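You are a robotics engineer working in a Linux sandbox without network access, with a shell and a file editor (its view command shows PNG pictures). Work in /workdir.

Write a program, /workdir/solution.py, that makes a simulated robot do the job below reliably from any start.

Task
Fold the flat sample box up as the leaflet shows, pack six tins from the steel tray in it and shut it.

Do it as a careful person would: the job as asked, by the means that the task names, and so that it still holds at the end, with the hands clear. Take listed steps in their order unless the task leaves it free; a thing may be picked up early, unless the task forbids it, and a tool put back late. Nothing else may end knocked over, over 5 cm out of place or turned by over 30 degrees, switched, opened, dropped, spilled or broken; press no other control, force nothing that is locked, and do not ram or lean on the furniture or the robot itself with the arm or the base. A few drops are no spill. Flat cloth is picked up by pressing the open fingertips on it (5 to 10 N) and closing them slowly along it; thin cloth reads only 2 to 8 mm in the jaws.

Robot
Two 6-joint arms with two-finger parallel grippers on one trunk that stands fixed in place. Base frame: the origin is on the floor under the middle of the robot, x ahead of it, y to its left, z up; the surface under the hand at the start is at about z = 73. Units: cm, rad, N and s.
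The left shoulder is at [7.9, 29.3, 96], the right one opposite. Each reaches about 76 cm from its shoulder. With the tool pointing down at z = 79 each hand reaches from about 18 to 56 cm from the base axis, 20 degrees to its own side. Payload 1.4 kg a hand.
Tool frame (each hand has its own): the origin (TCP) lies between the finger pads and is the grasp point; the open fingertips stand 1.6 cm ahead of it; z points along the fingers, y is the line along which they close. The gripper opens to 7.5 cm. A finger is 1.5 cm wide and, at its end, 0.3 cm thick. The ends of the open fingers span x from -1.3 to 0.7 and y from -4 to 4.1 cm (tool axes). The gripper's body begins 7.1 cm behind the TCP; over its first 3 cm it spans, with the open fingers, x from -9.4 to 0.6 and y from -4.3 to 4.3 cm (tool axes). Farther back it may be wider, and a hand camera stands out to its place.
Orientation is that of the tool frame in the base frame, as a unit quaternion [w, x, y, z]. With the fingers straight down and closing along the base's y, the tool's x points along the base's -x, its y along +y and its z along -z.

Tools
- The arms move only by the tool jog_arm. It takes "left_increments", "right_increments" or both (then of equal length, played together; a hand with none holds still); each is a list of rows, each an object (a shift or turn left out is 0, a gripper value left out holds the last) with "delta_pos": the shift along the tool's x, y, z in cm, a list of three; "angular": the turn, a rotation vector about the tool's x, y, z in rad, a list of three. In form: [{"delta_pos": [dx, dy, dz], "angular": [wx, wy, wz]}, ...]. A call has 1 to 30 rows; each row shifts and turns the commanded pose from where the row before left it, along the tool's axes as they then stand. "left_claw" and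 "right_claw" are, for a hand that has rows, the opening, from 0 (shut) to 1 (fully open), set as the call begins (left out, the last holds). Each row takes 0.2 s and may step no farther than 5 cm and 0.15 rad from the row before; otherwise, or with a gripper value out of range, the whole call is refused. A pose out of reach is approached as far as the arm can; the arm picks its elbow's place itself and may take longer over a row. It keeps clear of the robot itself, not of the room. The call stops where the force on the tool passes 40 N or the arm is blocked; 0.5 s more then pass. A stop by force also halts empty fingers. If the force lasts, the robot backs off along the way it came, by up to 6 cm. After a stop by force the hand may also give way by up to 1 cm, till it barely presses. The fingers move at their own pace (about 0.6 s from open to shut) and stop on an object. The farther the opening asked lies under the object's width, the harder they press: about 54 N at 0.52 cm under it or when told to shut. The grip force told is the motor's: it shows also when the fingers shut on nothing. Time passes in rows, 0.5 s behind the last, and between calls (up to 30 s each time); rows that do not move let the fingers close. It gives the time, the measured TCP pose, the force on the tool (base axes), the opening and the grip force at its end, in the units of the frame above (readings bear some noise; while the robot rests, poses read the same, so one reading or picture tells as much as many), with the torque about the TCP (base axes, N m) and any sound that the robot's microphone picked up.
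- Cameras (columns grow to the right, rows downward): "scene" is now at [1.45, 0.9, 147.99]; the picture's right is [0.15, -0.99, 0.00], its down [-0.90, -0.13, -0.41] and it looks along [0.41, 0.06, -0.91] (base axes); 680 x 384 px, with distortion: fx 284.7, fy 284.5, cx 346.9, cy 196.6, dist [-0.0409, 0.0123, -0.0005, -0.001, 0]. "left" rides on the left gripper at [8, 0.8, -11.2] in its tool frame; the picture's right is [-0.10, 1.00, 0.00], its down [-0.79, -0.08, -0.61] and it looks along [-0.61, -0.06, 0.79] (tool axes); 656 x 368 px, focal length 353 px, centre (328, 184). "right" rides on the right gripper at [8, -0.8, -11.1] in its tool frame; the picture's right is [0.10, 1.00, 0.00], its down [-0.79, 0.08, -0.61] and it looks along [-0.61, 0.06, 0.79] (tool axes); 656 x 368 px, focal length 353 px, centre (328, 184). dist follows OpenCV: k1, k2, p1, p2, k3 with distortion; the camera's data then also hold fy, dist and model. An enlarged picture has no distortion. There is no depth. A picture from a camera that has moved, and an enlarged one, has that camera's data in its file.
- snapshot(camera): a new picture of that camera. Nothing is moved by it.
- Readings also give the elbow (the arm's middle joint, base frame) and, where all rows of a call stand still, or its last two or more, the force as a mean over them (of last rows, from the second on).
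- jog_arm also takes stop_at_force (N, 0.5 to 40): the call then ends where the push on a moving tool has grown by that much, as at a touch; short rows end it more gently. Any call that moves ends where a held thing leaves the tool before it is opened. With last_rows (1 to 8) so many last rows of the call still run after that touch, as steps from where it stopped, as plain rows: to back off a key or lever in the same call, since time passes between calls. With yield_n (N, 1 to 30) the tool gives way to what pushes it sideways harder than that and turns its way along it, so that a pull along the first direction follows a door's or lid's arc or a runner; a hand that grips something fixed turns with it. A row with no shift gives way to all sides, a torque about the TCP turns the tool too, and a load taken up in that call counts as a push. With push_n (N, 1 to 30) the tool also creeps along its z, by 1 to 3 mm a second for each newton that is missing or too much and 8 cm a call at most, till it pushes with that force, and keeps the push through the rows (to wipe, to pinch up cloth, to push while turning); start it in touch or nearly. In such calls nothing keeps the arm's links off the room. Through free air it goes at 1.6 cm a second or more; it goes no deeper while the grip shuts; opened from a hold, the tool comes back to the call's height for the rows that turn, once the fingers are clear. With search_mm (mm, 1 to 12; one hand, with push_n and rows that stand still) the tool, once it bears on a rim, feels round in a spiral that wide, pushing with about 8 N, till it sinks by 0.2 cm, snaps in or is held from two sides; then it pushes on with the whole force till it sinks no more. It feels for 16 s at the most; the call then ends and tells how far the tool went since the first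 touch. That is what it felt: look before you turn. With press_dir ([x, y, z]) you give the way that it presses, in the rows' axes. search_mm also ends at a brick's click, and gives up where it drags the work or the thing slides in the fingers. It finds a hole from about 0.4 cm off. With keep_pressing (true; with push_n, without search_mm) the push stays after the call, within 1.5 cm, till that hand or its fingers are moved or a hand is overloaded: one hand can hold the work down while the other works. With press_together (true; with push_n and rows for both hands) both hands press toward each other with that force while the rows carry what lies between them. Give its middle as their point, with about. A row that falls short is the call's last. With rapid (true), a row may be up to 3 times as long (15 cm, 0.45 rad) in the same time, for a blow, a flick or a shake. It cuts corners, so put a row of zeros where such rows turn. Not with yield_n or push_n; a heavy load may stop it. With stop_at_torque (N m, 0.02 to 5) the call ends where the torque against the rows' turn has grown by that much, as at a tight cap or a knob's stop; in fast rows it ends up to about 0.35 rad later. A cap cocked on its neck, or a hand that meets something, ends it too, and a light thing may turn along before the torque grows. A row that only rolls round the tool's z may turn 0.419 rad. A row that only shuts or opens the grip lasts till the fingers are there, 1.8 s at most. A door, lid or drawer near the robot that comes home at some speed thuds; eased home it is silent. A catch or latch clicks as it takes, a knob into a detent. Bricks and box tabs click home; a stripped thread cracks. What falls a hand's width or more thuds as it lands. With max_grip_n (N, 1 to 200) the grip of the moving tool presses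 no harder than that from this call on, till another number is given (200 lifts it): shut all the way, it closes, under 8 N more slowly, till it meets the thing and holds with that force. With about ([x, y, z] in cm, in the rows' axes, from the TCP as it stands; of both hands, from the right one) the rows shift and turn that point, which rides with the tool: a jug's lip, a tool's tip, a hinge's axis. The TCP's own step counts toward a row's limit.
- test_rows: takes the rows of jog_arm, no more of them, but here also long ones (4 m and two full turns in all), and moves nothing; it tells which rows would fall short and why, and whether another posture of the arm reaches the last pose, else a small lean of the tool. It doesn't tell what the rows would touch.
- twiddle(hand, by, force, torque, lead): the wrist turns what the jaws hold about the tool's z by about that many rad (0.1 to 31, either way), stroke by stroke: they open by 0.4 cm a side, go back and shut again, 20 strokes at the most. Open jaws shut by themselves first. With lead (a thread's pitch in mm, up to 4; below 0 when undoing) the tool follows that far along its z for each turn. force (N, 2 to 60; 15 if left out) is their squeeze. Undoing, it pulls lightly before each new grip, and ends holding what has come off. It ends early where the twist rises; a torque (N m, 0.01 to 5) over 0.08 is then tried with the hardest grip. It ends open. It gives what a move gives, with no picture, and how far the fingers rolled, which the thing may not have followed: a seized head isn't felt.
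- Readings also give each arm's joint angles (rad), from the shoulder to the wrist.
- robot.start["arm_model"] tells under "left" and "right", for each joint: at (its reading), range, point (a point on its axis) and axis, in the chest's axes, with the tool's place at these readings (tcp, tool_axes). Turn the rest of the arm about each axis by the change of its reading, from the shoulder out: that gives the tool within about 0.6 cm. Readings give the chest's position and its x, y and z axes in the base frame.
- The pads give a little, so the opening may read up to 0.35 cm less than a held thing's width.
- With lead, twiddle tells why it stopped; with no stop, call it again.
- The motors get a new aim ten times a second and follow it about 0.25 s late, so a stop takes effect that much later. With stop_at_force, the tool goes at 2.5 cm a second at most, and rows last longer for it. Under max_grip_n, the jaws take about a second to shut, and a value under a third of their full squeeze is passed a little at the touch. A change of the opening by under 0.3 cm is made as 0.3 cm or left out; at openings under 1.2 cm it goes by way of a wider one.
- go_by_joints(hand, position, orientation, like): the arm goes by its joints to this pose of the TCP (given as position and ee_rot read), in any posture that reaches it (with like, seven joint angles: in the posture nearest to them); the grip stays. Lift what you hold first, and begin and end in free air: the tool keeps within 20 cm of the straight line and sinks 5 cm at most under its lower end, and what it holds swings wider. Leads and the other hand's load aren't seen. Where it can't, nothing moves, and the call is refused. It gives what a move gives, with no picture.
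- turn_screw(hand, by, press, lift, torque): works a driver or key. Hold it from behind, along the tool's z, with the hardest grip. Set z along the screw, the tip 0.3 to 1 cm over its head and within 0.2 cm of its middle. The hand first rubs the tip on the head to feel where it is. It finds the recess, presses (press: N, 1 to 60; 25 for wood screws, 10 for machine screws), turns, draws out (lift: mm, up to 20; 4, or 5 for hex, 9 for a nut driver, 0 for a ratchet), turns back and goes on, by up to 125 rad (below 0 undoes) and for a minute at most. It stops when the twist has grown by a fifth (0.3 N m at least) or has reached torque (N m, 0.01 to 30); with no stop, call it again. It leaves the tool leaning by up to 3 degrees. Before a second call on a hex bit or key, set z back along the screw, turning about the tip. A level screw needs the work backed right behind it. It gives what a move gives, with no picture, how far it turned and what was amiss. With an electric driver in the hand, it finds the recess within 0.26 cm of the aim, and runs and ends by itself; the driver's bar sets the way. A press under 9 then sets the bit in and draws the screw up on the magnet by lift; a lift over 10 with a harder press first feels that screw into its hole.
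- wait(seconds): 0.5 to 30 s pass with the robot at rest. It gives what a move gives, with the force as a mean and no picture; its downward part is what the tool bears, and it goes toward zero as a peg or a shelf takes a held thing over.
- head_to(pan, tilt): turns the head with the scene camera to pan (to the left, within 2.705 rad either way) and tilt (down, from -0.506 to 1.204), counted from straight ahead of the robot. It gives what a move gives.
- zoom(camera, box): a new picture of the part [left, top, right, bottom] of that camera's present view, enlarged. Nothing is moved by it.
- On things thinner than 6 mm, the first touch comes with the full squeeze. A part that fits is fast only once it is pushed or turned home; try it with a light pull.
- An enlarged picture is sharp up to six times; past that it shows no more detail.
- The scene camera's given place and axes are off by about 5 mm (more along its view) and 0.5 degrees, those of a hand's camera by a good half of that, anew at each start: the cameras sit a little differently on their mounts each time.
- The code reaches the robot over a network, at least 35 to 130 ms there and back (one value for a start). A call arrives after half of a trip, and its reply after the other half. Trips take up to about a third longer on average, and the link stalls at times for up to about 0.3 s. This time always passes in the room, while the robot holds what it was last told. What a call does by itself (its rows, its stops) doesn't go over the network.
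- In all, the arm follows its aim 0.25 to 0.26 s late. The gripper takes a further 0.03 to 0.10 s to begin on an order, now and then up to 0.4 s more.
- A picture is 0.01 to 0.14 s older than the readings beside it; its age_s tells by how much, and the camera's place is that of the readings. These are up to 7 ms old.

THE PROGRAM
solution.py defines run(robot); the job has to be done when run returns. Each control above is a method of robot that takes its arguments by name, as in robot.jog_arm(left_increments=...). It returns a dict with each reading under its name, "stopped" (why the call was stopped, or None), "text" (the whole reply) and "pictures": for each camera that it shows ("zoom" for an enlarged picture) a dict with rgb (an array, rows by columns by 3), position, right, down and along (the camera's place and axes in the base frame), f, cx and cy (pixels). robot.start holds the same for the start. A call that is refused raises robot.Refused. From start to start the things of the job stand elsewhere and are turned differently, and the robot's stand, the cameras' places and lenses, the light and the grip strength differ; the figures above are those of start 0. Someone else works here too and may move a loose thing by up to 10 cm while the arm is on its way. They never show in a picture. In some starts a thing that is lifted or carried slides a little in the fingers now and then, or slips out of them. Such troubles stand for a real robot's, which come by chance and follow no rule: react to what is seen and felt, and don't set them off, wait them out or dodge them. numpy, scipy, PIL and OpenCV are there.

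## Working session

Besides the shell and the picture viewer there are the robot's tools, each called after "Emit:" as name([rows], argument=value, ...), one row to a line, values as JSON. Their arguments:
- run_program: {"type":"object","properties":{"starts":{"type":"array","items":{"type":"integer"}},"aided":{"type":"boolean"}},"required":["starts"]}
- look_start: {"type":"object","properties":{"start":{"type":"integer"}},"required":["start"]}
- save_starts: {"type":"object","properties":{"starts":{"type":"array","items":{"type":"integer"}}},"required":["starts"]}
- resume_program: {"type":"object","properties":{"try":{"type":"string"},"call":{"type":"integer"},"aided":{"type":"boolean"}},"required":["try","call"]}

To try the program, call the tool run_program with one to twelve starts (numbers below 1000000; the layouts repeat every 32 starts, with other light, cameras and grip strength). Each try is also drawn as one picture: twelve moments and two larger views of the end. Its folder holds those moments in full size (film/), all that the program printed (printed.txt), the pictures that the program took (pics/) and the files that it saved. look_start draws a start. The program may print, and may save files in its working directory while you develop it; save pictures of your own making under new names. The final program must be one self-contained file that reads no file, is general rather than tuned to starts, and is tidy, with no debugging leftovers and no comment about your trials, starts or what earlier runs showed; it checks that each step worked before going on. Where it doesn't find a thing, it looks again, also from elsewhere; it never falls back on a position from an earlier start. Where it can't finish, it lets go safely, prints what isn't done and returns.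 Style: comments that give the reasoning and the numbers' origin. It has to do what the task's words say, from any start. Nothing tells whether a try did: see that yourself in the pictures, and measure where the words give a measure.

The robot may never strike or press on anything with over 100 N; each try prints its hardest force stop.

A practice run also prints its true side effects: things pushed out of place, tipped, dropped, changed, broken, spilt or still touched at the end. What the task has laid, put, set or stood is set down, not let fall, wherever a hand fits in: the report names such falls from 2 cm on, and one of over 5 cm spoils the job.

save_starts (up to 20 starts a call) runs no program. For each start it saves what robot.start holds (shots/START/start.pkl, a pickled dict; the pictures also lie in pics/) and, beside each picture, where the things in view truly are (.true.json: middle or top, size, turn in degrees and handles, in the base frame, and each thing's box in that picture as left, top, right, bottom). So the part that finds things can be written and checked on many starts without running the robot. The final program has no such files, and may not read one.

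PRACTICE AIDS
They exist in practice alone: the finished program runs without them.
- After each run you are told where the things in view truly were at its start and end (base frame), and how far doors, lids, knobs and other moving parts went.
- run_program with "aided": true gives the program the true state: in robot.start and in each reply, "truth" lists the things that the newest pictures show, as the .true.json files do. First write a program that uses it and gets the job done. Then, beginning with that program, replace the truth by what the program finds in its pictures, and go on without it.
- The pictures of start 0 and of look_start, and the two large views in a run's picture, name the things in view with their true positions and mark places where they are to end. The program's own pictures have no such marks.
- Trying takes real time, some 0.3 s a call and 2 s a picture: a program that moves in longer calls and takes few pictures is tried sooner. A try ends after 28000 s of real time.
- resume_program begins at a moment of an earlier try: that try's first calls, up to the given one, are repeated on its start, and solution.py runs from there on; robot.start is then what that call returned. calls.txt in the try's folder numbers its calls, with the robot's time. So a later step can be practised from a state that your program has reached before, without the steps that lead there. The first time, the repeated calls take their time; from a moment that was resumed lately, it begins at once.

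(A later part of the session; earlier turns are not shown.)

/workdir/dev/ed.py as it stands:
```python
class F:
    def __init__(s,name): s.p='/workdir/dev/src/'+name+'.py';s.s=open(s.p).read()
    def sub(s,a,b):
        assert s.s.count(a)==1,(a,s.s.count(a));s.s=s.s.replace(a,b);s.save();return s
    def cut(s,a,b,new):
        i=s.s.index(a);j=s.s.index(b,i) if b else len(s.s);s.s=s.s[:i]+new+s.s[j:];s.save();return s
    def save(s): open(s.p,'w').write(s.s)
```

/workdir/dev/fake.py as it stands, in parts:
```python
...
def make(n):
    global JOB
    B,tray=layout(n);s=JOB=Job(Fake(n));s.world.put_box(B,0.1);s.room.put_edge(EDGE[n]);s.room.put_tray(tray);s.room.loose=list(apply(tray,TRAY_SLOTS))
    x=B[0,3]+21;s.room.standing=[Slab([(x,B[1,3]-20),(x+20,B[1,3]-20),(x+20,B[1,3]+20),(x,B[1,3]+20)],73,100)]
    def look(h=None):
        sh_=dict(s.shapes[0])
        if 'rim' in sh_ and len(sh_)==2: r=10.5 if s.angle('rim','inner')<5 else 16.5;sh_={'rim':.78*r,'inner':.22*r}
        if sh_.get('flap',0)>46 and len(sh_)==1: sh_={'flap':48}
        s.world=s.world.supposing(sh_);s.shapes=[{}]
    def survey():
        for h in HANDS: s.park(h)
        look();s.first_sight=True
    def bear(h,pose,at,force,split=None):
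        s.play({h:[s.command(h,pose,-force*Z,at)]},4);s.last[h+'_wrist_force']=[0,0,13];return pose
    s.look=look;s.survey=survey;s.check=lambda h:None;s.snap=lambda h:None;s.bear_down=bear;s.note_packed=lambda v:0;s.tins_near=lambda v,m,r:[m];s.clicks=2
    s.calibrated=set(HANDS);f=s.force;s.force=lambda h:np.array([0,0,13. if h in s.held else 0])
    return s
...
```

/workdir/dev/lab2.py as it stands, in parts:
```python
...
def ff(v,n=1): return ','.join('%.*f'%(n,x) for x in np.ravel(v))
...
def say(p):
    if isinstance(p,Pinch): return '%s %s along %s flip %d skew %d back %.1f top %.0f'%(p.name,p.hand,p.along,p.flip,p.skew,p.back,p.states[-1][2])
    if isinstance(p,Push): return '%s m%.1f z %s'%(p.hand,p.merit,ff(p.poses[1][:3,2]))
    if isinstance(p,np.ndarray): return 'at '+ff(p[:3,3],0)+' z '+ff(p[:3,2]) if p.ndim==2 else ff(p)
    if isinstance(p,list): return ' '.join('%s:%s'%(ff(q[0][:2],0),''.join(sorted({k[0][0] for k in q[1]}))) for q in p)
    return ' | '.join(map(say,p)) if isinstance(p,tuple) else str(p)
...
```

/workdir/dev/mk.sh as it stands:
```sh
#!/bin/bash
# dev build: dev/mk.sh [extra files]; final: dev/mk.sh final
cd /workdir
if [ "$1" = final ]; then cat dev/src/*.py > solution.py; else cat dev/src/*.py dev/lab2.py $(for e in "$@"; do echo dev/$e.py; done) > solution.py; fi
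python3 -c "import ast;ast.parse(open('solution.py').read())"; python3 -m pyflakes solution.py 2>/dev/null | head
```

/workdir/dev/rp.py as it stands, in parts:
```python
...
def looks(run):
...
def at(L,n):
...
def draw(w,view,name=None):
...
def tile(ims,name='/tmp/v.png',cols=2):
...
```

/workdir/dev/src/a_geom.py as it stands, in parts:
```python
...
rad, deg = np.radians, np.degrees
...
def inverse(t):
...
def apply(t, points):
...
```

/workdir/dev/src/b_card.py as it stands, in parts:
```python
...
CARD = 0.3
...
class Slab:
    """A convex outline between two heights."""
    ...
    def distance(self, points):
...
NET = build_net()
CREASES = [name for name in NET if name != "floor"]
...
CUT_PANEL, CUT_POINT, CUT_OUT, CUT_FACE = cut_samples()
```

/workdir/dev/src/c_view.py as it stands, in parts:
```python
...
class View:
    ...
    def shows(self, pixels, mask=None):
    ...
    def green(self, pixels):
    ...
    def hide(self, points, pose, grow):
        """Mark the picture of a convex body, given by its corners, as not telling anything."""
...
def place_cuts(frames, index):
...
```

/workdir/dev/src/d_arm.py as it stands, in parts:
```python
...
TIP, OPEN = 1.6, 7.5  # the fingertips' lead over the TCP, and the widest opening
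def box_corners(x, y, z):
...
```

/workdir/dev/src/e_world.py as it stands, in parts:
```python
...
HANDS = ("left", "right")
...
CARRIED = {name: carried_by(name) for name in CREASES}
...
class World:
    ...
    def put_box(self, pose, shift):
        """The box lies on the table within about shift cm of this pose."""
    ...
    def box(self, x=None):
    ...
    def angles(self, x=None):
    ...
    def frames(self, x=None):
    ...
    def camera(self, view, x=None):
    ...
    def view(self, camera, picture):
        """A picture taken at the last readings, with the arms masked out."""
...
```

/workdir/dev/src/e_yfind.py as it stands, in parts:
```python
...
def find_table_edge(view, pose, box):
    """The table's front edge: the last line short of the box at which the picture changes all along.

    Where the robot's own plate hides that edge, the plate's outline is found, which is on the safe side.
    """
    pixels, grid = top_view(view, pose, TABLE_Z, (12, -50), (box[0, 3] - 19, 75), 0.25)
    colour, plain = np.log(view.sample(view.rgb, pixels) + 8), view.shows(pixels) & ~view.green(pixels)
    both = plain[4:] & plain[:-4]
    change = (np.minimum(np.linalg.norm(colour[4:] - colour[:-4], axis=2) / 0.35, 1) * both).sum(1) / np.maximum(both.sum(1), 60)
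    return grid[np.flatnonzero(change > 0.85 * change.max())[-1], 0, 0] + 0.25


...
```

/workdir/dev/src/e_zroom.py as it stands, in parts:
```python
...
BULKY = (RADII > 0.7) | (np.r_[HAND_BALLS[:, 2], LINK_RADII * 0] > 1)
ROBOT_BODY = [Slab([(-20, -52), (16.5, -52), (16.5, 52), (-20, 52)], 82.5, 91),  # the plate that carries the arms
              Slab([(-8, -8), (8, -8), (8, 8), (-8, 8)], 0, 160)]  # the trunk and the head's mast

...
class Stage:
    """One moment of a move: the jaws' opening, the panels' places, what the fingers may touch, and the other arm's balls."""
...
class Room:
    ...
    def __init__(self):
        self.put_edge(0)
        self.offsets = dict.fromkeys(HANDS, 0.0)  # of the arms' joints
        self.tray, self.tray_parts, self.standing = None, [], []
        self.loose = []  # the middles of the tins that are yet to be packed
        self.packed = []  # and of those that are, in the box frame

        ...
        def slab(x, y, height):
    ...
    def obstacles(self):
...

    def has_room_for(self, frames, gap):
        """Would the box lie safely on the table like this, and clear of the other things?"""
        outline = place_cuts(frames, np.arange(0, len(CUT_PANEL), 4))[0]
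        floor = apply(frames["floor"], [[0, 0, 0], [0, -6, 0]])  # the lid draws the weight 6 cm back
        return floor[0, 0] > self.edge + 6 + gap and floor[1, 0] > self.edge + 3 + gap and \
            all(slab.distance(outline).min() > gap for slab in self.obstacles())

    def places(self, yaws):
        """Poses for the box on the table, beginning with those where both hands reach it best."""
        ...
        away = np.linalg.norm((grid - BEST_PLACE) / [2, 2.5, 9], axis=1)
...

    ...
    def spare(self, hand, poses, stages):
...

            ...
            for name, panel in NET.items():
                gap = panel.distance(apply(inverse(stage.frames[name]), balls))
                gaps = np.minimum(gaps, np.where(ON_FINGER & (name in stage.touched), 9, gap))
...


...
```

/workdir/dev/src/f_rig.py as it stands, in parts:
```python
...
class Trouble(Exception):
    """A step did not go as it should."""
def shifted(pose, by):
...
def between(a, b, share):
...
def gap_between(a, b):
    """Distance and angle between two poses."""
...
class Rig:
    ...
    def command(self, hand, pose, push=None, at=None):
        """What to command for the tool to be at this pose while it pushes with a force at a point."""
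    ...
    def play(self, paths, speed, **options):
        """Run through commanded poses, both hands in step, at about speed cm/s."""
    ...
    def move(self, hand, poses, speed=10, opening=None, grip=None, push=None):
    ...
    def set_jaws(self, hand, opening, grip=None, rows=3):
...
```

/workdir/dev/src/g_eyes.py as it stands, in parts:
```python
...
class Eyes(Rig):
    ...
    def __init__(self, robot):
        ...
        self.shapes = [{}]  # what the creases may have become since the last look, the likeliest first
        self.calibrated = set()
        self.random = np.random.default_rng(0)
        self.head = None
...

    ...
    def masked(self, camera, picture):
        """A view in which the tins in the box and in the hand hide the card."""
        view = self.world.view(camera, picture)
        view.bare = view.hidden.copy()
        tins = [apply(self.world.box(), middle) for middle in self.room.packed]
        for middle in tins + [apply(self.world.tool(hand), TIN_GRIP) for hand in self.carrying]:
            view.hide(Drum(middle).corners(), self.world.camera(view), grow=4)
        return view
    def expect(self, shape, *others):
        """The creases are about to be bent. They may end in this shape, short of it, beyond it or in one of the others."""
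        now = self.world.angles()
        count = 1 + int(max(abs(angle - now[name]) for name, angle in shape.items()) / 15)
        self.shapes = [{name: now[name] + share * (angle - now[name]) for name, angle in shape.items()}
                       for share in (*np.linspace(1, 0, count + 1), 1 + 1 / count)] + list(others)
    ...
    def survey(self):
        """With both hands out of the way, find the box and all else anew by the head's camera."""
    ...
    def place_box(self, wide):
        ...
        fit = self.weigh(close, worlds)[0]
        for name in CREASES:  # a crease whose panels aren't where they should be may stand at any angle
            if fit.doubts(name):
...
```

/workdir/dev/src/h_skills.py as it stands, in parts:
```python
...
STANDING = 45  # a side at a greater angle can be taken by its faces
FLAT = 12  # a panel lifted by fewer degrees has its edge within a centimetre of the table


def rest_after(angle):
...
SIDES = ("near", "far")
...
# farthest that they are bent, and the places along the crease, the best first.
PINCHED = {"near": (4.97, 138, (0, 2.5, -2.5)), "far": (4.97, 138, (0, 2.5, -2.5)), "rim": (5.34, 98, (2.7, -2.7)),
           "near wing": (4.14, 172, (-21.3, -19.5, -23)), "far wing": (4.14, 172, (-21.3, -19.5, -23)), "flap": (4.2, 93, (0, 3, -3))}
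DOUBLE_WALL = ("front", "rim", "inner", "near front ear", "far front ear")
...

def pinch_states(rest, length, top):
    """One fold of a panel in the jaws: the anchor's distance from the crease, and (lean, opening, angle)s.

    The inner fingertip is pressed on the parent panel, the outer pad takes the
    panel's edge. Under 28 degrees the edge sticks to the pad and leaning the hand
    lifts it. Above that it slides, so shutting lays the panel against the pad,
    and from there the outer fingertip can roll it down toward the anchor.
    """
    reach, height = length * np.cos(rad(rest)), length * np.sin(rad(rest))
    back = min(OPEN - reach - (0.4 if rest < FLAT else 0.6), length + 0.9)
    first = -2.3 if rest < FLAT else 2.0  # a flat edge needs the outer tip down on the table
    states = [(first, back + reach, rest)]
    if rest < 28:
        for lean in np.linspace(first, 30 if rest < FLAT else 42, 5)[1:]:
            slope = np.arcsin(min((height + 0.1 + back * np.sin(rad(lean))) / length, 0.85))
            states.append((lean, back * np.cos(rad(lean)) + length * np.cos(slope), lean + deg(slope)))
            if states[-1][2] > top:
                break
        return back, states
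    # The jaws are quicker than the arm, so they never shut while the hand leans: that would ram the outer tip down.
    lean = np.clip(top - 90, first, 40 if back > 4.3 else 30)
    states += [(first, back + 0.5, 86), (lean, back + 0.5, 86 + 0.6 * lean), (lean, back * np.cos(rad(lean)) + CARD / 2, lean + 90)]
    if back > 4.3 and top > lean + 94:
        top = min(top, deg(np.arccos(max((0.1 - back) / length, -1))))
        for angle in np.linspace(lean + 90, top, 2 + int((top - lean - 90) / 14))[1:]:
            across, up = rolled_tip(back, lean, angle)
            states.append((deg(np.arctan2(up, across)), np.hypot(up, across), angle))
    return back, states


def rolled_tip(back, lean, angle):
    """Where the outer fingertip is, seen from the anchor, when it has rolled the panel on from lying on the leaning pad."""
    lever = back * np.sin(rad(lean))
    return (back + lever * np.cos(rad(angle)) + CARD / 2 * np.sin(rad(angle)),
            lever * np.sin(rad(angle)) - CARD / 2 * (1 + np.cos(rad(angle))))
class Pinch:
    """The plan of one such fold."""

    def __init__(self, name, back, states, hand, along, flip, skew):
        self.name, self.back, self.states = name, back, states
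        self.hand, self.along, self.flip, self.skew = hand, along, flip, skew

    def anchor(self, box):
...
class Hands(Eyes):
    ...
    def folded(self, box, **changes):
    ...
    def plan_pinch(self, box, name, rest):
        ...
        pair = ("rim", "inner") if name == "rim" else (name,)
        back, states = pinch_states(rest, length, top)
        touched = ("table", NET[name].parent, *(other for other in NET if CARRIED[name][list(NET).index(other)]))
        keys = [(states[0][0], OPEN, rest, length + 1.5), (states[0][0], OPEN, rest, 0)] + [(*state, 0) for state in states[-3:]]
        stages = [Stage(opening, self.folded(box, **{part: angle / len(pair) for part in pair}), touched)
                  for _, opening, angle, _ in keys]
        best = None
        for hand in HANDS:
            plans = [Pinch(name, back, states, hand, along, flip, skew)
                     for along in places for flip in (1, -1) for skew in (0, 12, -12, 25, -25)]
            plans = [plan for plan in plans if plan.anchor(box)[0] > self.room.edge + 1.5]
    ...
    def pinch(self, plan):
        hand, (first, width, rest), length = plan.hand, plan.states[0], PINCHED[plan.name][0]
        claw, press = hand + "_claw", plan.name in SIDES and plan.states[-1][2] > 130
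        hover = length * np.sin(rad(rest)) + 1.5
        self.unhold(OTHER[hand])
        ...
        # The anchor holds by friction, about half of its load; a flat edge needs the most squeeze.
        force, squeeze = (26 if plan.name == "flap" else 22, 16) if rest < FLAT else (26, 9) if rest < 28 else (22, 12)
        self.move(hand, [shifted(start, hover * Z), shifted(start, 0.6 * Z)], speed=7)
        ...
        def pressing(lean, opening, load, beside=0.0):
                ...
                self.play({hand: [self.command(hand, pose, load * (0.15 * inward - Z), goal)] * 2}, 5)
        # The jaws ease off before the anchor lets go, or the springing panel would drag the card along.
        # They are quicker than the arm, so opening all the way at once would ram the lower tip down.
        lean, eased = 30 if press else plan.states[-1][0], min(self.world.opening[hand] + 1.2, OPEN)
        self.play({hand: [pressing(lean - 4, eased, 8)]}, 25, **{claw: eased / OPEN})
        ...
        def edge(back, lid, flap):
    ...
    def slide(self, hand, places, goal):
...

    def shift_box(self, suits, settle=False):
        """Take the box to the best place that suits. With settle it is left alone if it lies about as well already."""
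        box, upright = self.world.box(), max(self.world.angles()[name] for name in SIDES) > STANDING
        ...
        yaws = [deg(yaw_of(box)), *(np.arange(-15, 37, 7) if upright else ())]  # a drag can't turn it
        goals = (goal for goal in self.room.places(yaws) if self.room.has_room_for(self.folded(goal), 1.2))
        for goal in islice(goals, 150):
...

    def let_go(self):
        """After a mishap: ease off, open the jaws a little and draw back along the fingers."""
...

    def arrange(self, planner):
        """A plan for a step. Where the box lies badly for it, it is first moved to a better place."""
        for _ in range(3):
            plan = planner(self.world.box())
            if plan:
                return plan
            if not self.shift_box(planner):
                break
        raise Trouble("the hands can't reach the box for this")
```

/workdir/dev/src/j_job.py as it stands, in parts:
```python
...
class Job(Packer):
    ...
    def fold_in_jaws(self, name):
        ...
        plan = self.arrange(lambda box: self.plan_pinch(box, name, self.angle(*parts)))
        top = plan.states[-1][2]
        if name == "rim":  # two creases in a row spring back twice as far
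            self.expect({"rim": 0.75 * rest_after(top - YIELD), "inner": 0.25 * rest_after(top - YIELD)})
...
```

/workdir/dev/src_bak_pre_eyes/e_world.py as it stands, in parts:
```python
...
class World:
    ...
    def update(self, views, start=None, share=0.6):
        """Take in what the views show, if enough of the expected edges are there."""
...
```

View /tmp/v.png

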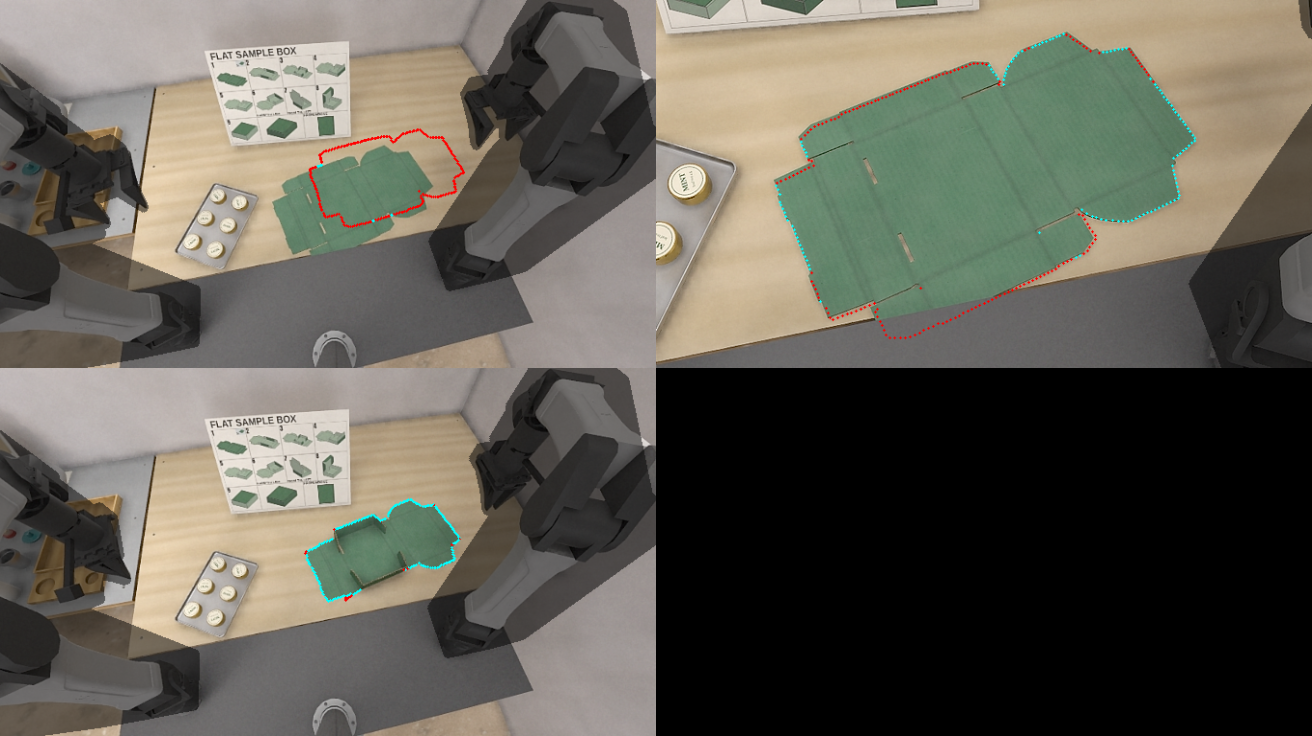

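```bash
cd /workdir/dev && cat > t.py <<'E'
from ed import F
h=F('h_skills')
h.cut('def pinch_states(rest, length, top):','def rolled_tip(','''def pinch_states(rest, length, top):
    """One fold of a panel in the jaws: the anchor's distance from the crease, and two lists of (lean, opening, angle).

    The inner fingertip is pressed on the parent panel, the outer pad takes the
    panel's edge. First the hand leans, which lifts a low edge as it sticks to the
    pad. Then shutting lays a steep panel against the pad, and from there the
    outer fingertip can roll it down toward the anchor.
    """
    reach, height = length * np.cos(rad(rest)), length * np.sin(rad(rest))
    back = min(OPEN - reach - (0.4 if rest < FLAT else 0.6), length + 0.9)
    first = -2.3 if rest < FLAT else 2.0  # a flat edge needs the outer tip down on the table
    leaning = [(first, back + reach, rest)]
    if rest < STEEP:
        for lean in np.linspace(first, 42 if FLAT <= rest < 28 else 30, 5)[1:]:
            slope = np.arcsin(min((height + 0.1 + back * np.sin(rad(lean))) / length, 0.9))
            leaning.append((lean, back * np.cos(rad(lean)) + length * np.cos(slope), lean + deg(slope)))
            if leaning[-1][2] > top:
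                break
        if rest < 28 or top < lean + 90:
            return back, leaning, []
    else:
        # The jaws are quicker than the arm, so they never shut while the hand leans: that would ram the outer tip down.
        lean = np.clip(top - 90, first, 40 if back > 4.3 else 30)
        leaning += [(first + share * (lean - first), back + 0.5, 86 + 0.6 * share * lean) for share in (0.4, 0.7, 1)]
    shutting = [(lean, back * np.cos(rad(lean)) + CARD / 2, lean + 90)]
    if back > 4.3 and top > lean + 94:
        top = min(top, deg(np.arccos(max((0.1 - back) / length, -1))))
        for angle in np.linspace(lean + 90, top, 2 + int((top - lean - 90) / 14))[1:]:
            across, up = rolled_tip(back, lean, angle)
            shutting.append((deg(np.arctan2(up, across)), np.hypot(up, across), angle))
    return back, leaning, shutting


''')
h.sub('FLAT = 12  # a panel lifted by fewer degrees has its edge within a centimetre of the table\n','FLAT = 12  # a panel lifted by fewer degrees has its edge within a centimetre of the table\nSTEEP = 42  # from this angle on its edge slides up a pad that pushes it\n')
h.sub('''    def __init__(self, name, back, states, hand, along, flip, skew):
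        self.name, self.back, self.states = name, back, states
''','''    def __init__(self, name, back, leaning, shutting, hand, along, flip, skew):
        self.name, self.back, self.leaning, self.shutting = name, back, leaning, shutting
        self.last_lean, _, self.top = (leaning + shutting)[-1]
''')
h.sub('"rim": (5.34, 98, (2.7, -2.7))','"rim": (5.34, 98, (-2.7,))')
h.sub('''        back, states = pinch_states(rest, length, top)
        touched = ("table", NET[name].parent, *(other for other in NET if CARRIED[name][list(NET).index(other)]))
        keys = [(states[0][0], OPEN, rest, length + 1.5), (states[0][0], OPEN, rest, 0)] + [(*state, 0) for state in states[-3:]]
        stages = [Stage(opening, self.folded(box, **{part: angle / len(pair) for part in pair}), touched)
                  for _, opening, angle, _ in keys]
''','''        back, leaning, shutting = pinch_states(rest, length, top)
        touched = ("table", NET[name].parent, *(other for other in NET if CARRIED[name][list(NET).index(other)]))
        keys = [(leaning[0][0], OPEN, rest, lift) for lift in (length + 1.5, 0)] + [(*state, 0) for state in (leaning + shutting)[-3:]]
        # Leaning back from the front wall's top, a finger only just fits between the front ears, and may brush them.
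        stages = [Stage(opening, self.folded(box, **{part: angle / len(pair) for part in pair}),
                        touched + (DOUBLE_WALL if name == "rim" and lean > 5 else ())) for lean, opening, angle, _ in keys]
''')
h.sub('''            plans = [Pinch(name, back, states, hand, along, flip, skew)
''','''            plans = [Pinch(name, back, leaning, shutting, hand, along * flip if name == "rim" else along, flip, skew)
''')
h.sub('''        hand, (first, width, rest), length = plan.hand, plan.states[0], PINCHED[plan.name][0]
        claw, press = hand + "_claw", plan.name in SIDES and plan.states[-1][2] > 130
''','''        hand, (first, width, rest), length = plan.hand, plan.leaning[0], PINCHED[plan.name][0]
        claw, press = hand + "_claw", plan.name in SIDES and plan.top > 130
''')
h.sub('''(26, 9) if rest < 28 else (22, 12)''','''(26, 9) if rest < STEEP else (22, 12)''')
h.cut('''        if rest < 28:
            # The first touch passes''','''        # The jaws ease off before''','''        # The first touch passes the limit of force for a moment, so the opening is limited too, or the anchor would slide.
        narrowest = plan.back + 0.5
        if rest < STEEP:
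            self.set_jaws(hand, width - (1.2 if rest < FLAT else 0.45), squeeze if rest < FLAT else 5)
        else:
            self.play({hand: [pressing(first, narrowest, force)] * 2}, 7, **{claw: narrowest / OPEN}, max_grip_n=squeeze)
        self.play({hand: [pressing(lean, opening, force) for lean, opening, _ in plan.leaning[1:]]}, 7.5,
                  **{claw: narrowest / OPEN}, max_grip_n=squeeze)
        for lean, opening, angle in plan.shutting:
            self.play({hand: [pressing(lean, opening, 24 if angle < 135 else 28, 0.5)] * 2}, 6,
                      **{claw: (opening - 0.12) / OPEN}, max_grip_n=20)
        # From 138 degrees a side's ears wedge on the card; the outer tip alone presses it on to about 150.
        for angle, tilt, load in ((150, 20, 20), (158, 12, 25), (166, 4, 28)) if press else ():
            across, up = rolled_tip(plan.back, 40, angle)
            pose, goal = found @ plan.pose(box, tilt, opening), apply(found, anchor - across * inward + up * Z)
            pose = shifted(pose, goal - apply(pose, [0, plan.flip * opening / 2, TIP]))
            self.play({hand: [self.command(hand, pose, load * (0.15 * inward - Z), goal)] * 2}, 5)
''')
h.sub('30 if press else plan.states[-1][0]','30 if press else plan.last_lean')
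h.cut('''        goals = (goal for goal in self.room.places(yaws)''','''    def let_go(self):''','''        goals = (goal for goal in self.room.places(yaws) if self.room.margin(self.folded(goal)) > 1.2)
        least = min(self.room.margin(self.folded(box)), 0) - 0.3
        for goal in islice(goals, count):
            if np.less(gap_between(box, goal), (2.5, rad(7)) if settle else (1, rad(2))).all():
                if settle and suits(box):
                    break
            elif all(self.room.margin(self.folded(between(box, goal, share))) > least for share in (0.2, 0.4, 0.6, 0.8)):
                way = suits(goal) and plan(box, goal)
                if way:
                    move(*way, goal)
                    self.world.put_box(goal, 1.5)
                    self.survey()
                    return True
        return False

''')
h.sub('def shift_box(self, suits, settle=False):','def shift_box(self, suits, count=150, settle=False):')
h.sub('"""Take the box to the best place that suits. With','"""Take the box to the first of so many places that suits. With')
h.cut('''    def arrange(self, planner):''',None,'''    def arrange(self, planner):
        """A plan for a step. Where the box lies badly for it, it is first moved to a better place.

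        Failing that, the hands may pass closer to the card, which gives way if they brush it.
        """
        if self.room.margin(self.world.frames()) < -1:  # the work has drawn it too near the table's edge
            self.shift_box(planner, 40)
        try:
            for self.room.leniency, count in ((0, 40), (0, 40), (0.4, 40), (0.8, 150), (0.8, 0)):
                plan = planner(self.world.box())
                if plan:
                    return plan
                self.shift_box(planner, count)
        finally:
            self.room.leniency = 0
        raise Trouble("the hands can't reach the box for this")
''')
r=F('e_zroom')
r.cut('    def has_room_for(self, frames, gap):','    def places(','''    def margin(self, frames):
        """By how much the box would lie safely on the table like this, and clear of the other things."""
        outline = place_cuts(frames, np.arange(0, len(CUT_PANEL), 4))[0]
        floor = apply(frames["floor"], [[0, 0, 0], [0, -6, 0]])  # the lid draws the weight 6 cm back
        return min(floor[0, 0] - self.edge - 6, floor[1, 0] - self.edge - 3, *(slab.distance(outline).min() for slab in self.obstacles()))

''')
r.sub('''        self.tray, self.tray_parts''','''        self.leniency = 0.0  # how much of the room to the card is waived
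        self.tray, self.tray_parts''') if 0 else None
r.sub('''        self.offsets = dict.fromkeys(HANDS, 0.0)  # of the arms' joints
''','''        self.offsets = dict.fromkeys(HANDS, 0.0)  # of the arms' joints
        self.leniency = 0.0  # how much of the room to keep from the card is waived
''')
r.sub('gap = panel.distance(apply(inverse(stage.frames[name]), balls))','gap = panel.distance(apply(inverse(stage.frames[name]), balls)) + self.leniency')
j=F('j_job')
j.sub('top = plan.states[-1][2]\n','top = plan.top\n')
e=F('g_eyes')
e.sub('''        """A view in which the tins in the box and in the hand hide the card."""''','''        """A view in which the robot's plate and the tins in the box and in the hand hide the card."""''')
e.sub('''        view.bare = view.hidden.copy()
''','''        view.bare = view.hidden.copy()
        if camera == "scene":
            view.hide(box_corners((5, PLATE_FRONT), (-45, 45), (PLATE_TOP,)), self.world.camera(view), grow=2)
''')
e.sub('''        self.calibrated = set()
''','''        self.calibrated, self.worked = set(), set()  # hands and creases
''')
e.sub('''        now = self.world.angles()
''','''        now = self.world.angles()
        self.worked.update(shape)
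''')
e.sub('for name in CREASES:  # a crease whose','for name in sorted(self.worked):  # a crease whose')
r.sub('''ROBOT_BODY = [Slab([(-20, -52), (16.5, -52), (16.5, 52), (-20, 52)], 82.5, 91),  # the plate that carries the arms
''','''PLATE_FRONT, PLATE_TOP = 16.5, 91  # of the plate that carries the arms
ROBOT_BODY = [Slab([(-20, -52), (PLATE_FRONT, -52), (PLATE_FRONT, 52), (-20, 52)], 82.5, PLATE_TOP),
''')
F('e_yfind').sub('view.shows(pixels) & ~view.green(pixels)','view.shows(pixels, view.bare) & ~view.green(pixels)')
s=open('lab2.py').read().replace('p.states[-1][2]','p.top');open('lab2.py','w').write(s)
E
python3 t.py; grep -n "states\b\|has_room_for" src/*.py; cat > t.py <<'E'
from rp import *
L=looks('057_start11')
ims=[]
for k in (3,4):
    s,v=at(L,k);ims.append(draw(s.world,v))
tile(ims)
for name,rests in (('far',(0,17,27,29,36,41,43,57,62)),('flap',(0,14,27,30,40,43)),('far wing',(0,14,30,40,50,70,80)),('rim',(0,10,14))):
    for r in rests:
        b,l,s_=pinch_states(r,*PINCHED[name][:2]);print(name,r,'%.1f'%b,[ff(x,0) for x in l[-2:]],[ff(x,0) for x in s_])
E
python3 t.py
```

```text
src/h_skills.py:47:def pinch_states(rest, length, top):
src/h_skills.py:139:        back, leaning, shutting = pinch_states(rest, length, top)
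far 0 2.1 ['22,7,32', '30,7,44'] []
far 17 2.1 ['32,6,65', '42,6,79'] []
far 27 2.5 ['32,5,80', '42,5,96'] []
far 29 2.6 ['23,6,68', '30,5,80'] ['30,2,120']
far 36 2.9 ['23,5,80', '30,5,94'] ['30,3,120']
far 41 3.1 ['23,5,87', '30,5,94'] ['30,3,120']
far 43 3.3 ['22,4,99', '30,4,104'] ['30,3,120']
far 57 4.2 ['22,5,99', '30,5,104'] ['30,4,120']
far 62 4.6 ['29,5,103', '40,5,110'] ['40,4,130', '38,3,138']
flap 0 2.9 ['22,7,38', '30,6,52'] []
flap 14 2.8 ['32,6,70', '42,5,88'] []
flap 27 3.2 ['22,6,71', '32,5,93'] []
flap 30 3.3 ['23,5,79', '30,5,94'] []
flap 40 3.7 ['23,5,87', '30,5,94'] []
flap 43 3.8 ['3,4,87', '3,4,88'] ['3,4,93']
far wing 0 3.0 ['22,7,39', '30,6,52'] []
far wing 14 2.9 ['32,6,71', '42,5,89'] []
far wing 30 3.3 ['23,5,80', '30,5,94'] ['30,3,120']
far wing 40 3.7 ['23,5,87', '30,5,94'] ['30,3,120']
far wing 50 4.2 ['22,5,99', '30,5,104'] ['30,4,120']
far wing 70 5.0 ['29,6,103', '40,6,110'] ['40,4,130', '38,3,140', '34,3,151', '27,2,162', '14,2,172']
far wing 80 5.0 ['29,6,103', '40,6,110'] ['40,4,130', '38,3,140', '34,3,151', '27,2,162', '14,2,172']
rim 0 1.8 ['22,7,30', '30,7,41'] []
rim 10 1.8 ['22,7,41', '30,7,51'] []
rim 14 1.7 ['32,6,58', '42,6,70'] []
```

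View /tmp/v.png

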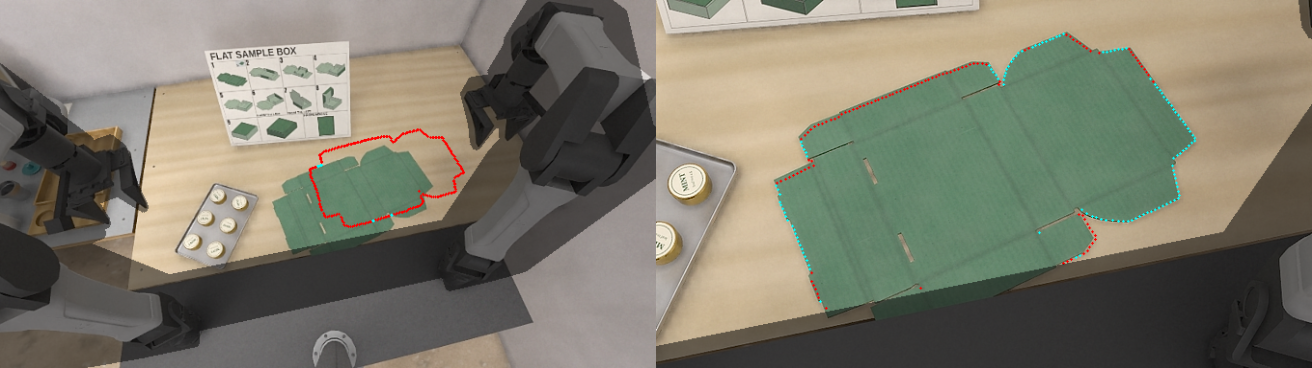

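```bash
cd /workdir/dev && cat > t.py <<'E'
from ed import F
h=F('h_skills')
h.sub("narrowest = plan.back + 0.5\n","narrowest = max(plan.back + 0.5, plan.leaning[-1][1] - 2.5)\n")
E
python3 t.py; sed -i 's/x=B\[0,3\]+21;/x=max(B[0,3]+23,58,place_cuts(panel_frames({},B),slice(None))[0][:,0].max()+3);/' fake.py; cd ..; (timeout 560 python3 dev/fake.py a 0 3 7 11 13 21 > /tmp/fa.txt 2>&1 &) ; timeout 560 python3 dev/fake.py b 16 20 27 8 9 30 > /tmp/fb.txt 2>&1; sleep 15; cat /tmp/fa.txt /tmp/fb.txt; dev/mk.sh
```

```text
0 e 20 35,-18,17 OK 417 calls 36s ['dr38.0,-22.5,17.0', 'sr39.5,-21.0,6.0', 'sr38.0,-21.0,-1.0', 'sr39.5,-21.0,6.0'] []
3 e 35 49,-10,2 OK 468 calls 15s ['dr44.0,-21.0,2.0', 'sr42.5,-21.0,6.0'] []
7 e 35 49,-17,31 OK 431 calls 15s ['dr42.5,-21.0,31.0', 'sr42.5,-21.0,6.0'] []
11 e 20 33,-8,13 OK 443 calls 25s ['dr39.5,-21.0,13.0', 'sr39.5,-21.0,6.0', 'sr39.5,-21.0,-1.0', 'sr39.5,-21.0,6.0'] []
13 e 30 47,-27,35 OK 406 calls 17s ['dr41.0,-22.5,35.0', 'sr41.0,-22.5,-1.0'] []
16 e 20 37,-9,-8 OK 467 calls 22s ['dr41.0,-21.0,-8.0', 'sr41.0,-21.0,6.0', 'sr41.0,-21.0,-1.0', 'sr41.0,-21.0,6.0'] []
20 e 35 54,-14,-29 OK 455 calls 15s ['dr42.5,-21.0,-29.0', 'sr42.5,-21.0,6.0'] []
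27 e 35 51,-24,-28 OK 454 calls 14s ['dr42.5,-21.0,-28.0', 'sr42.5,-21.0,6.0'] []
8 e 25 40,-9,26 OK 454 calls 21s ['dr41.0,-21.0,26.0', 'sr41.0,-21.0,6.0'] []
9 e 25 39,-16,22 OK 418 calls 19s ['dr41.0,-21.0,22.0', 'sr41.0,-21.0,6.0'] []
30 e 25 44,-30,9 OK 393 calls 18s ['dr41.0,-27.0,9.0', 'sr41.0,-21.0,6.0'] []
```

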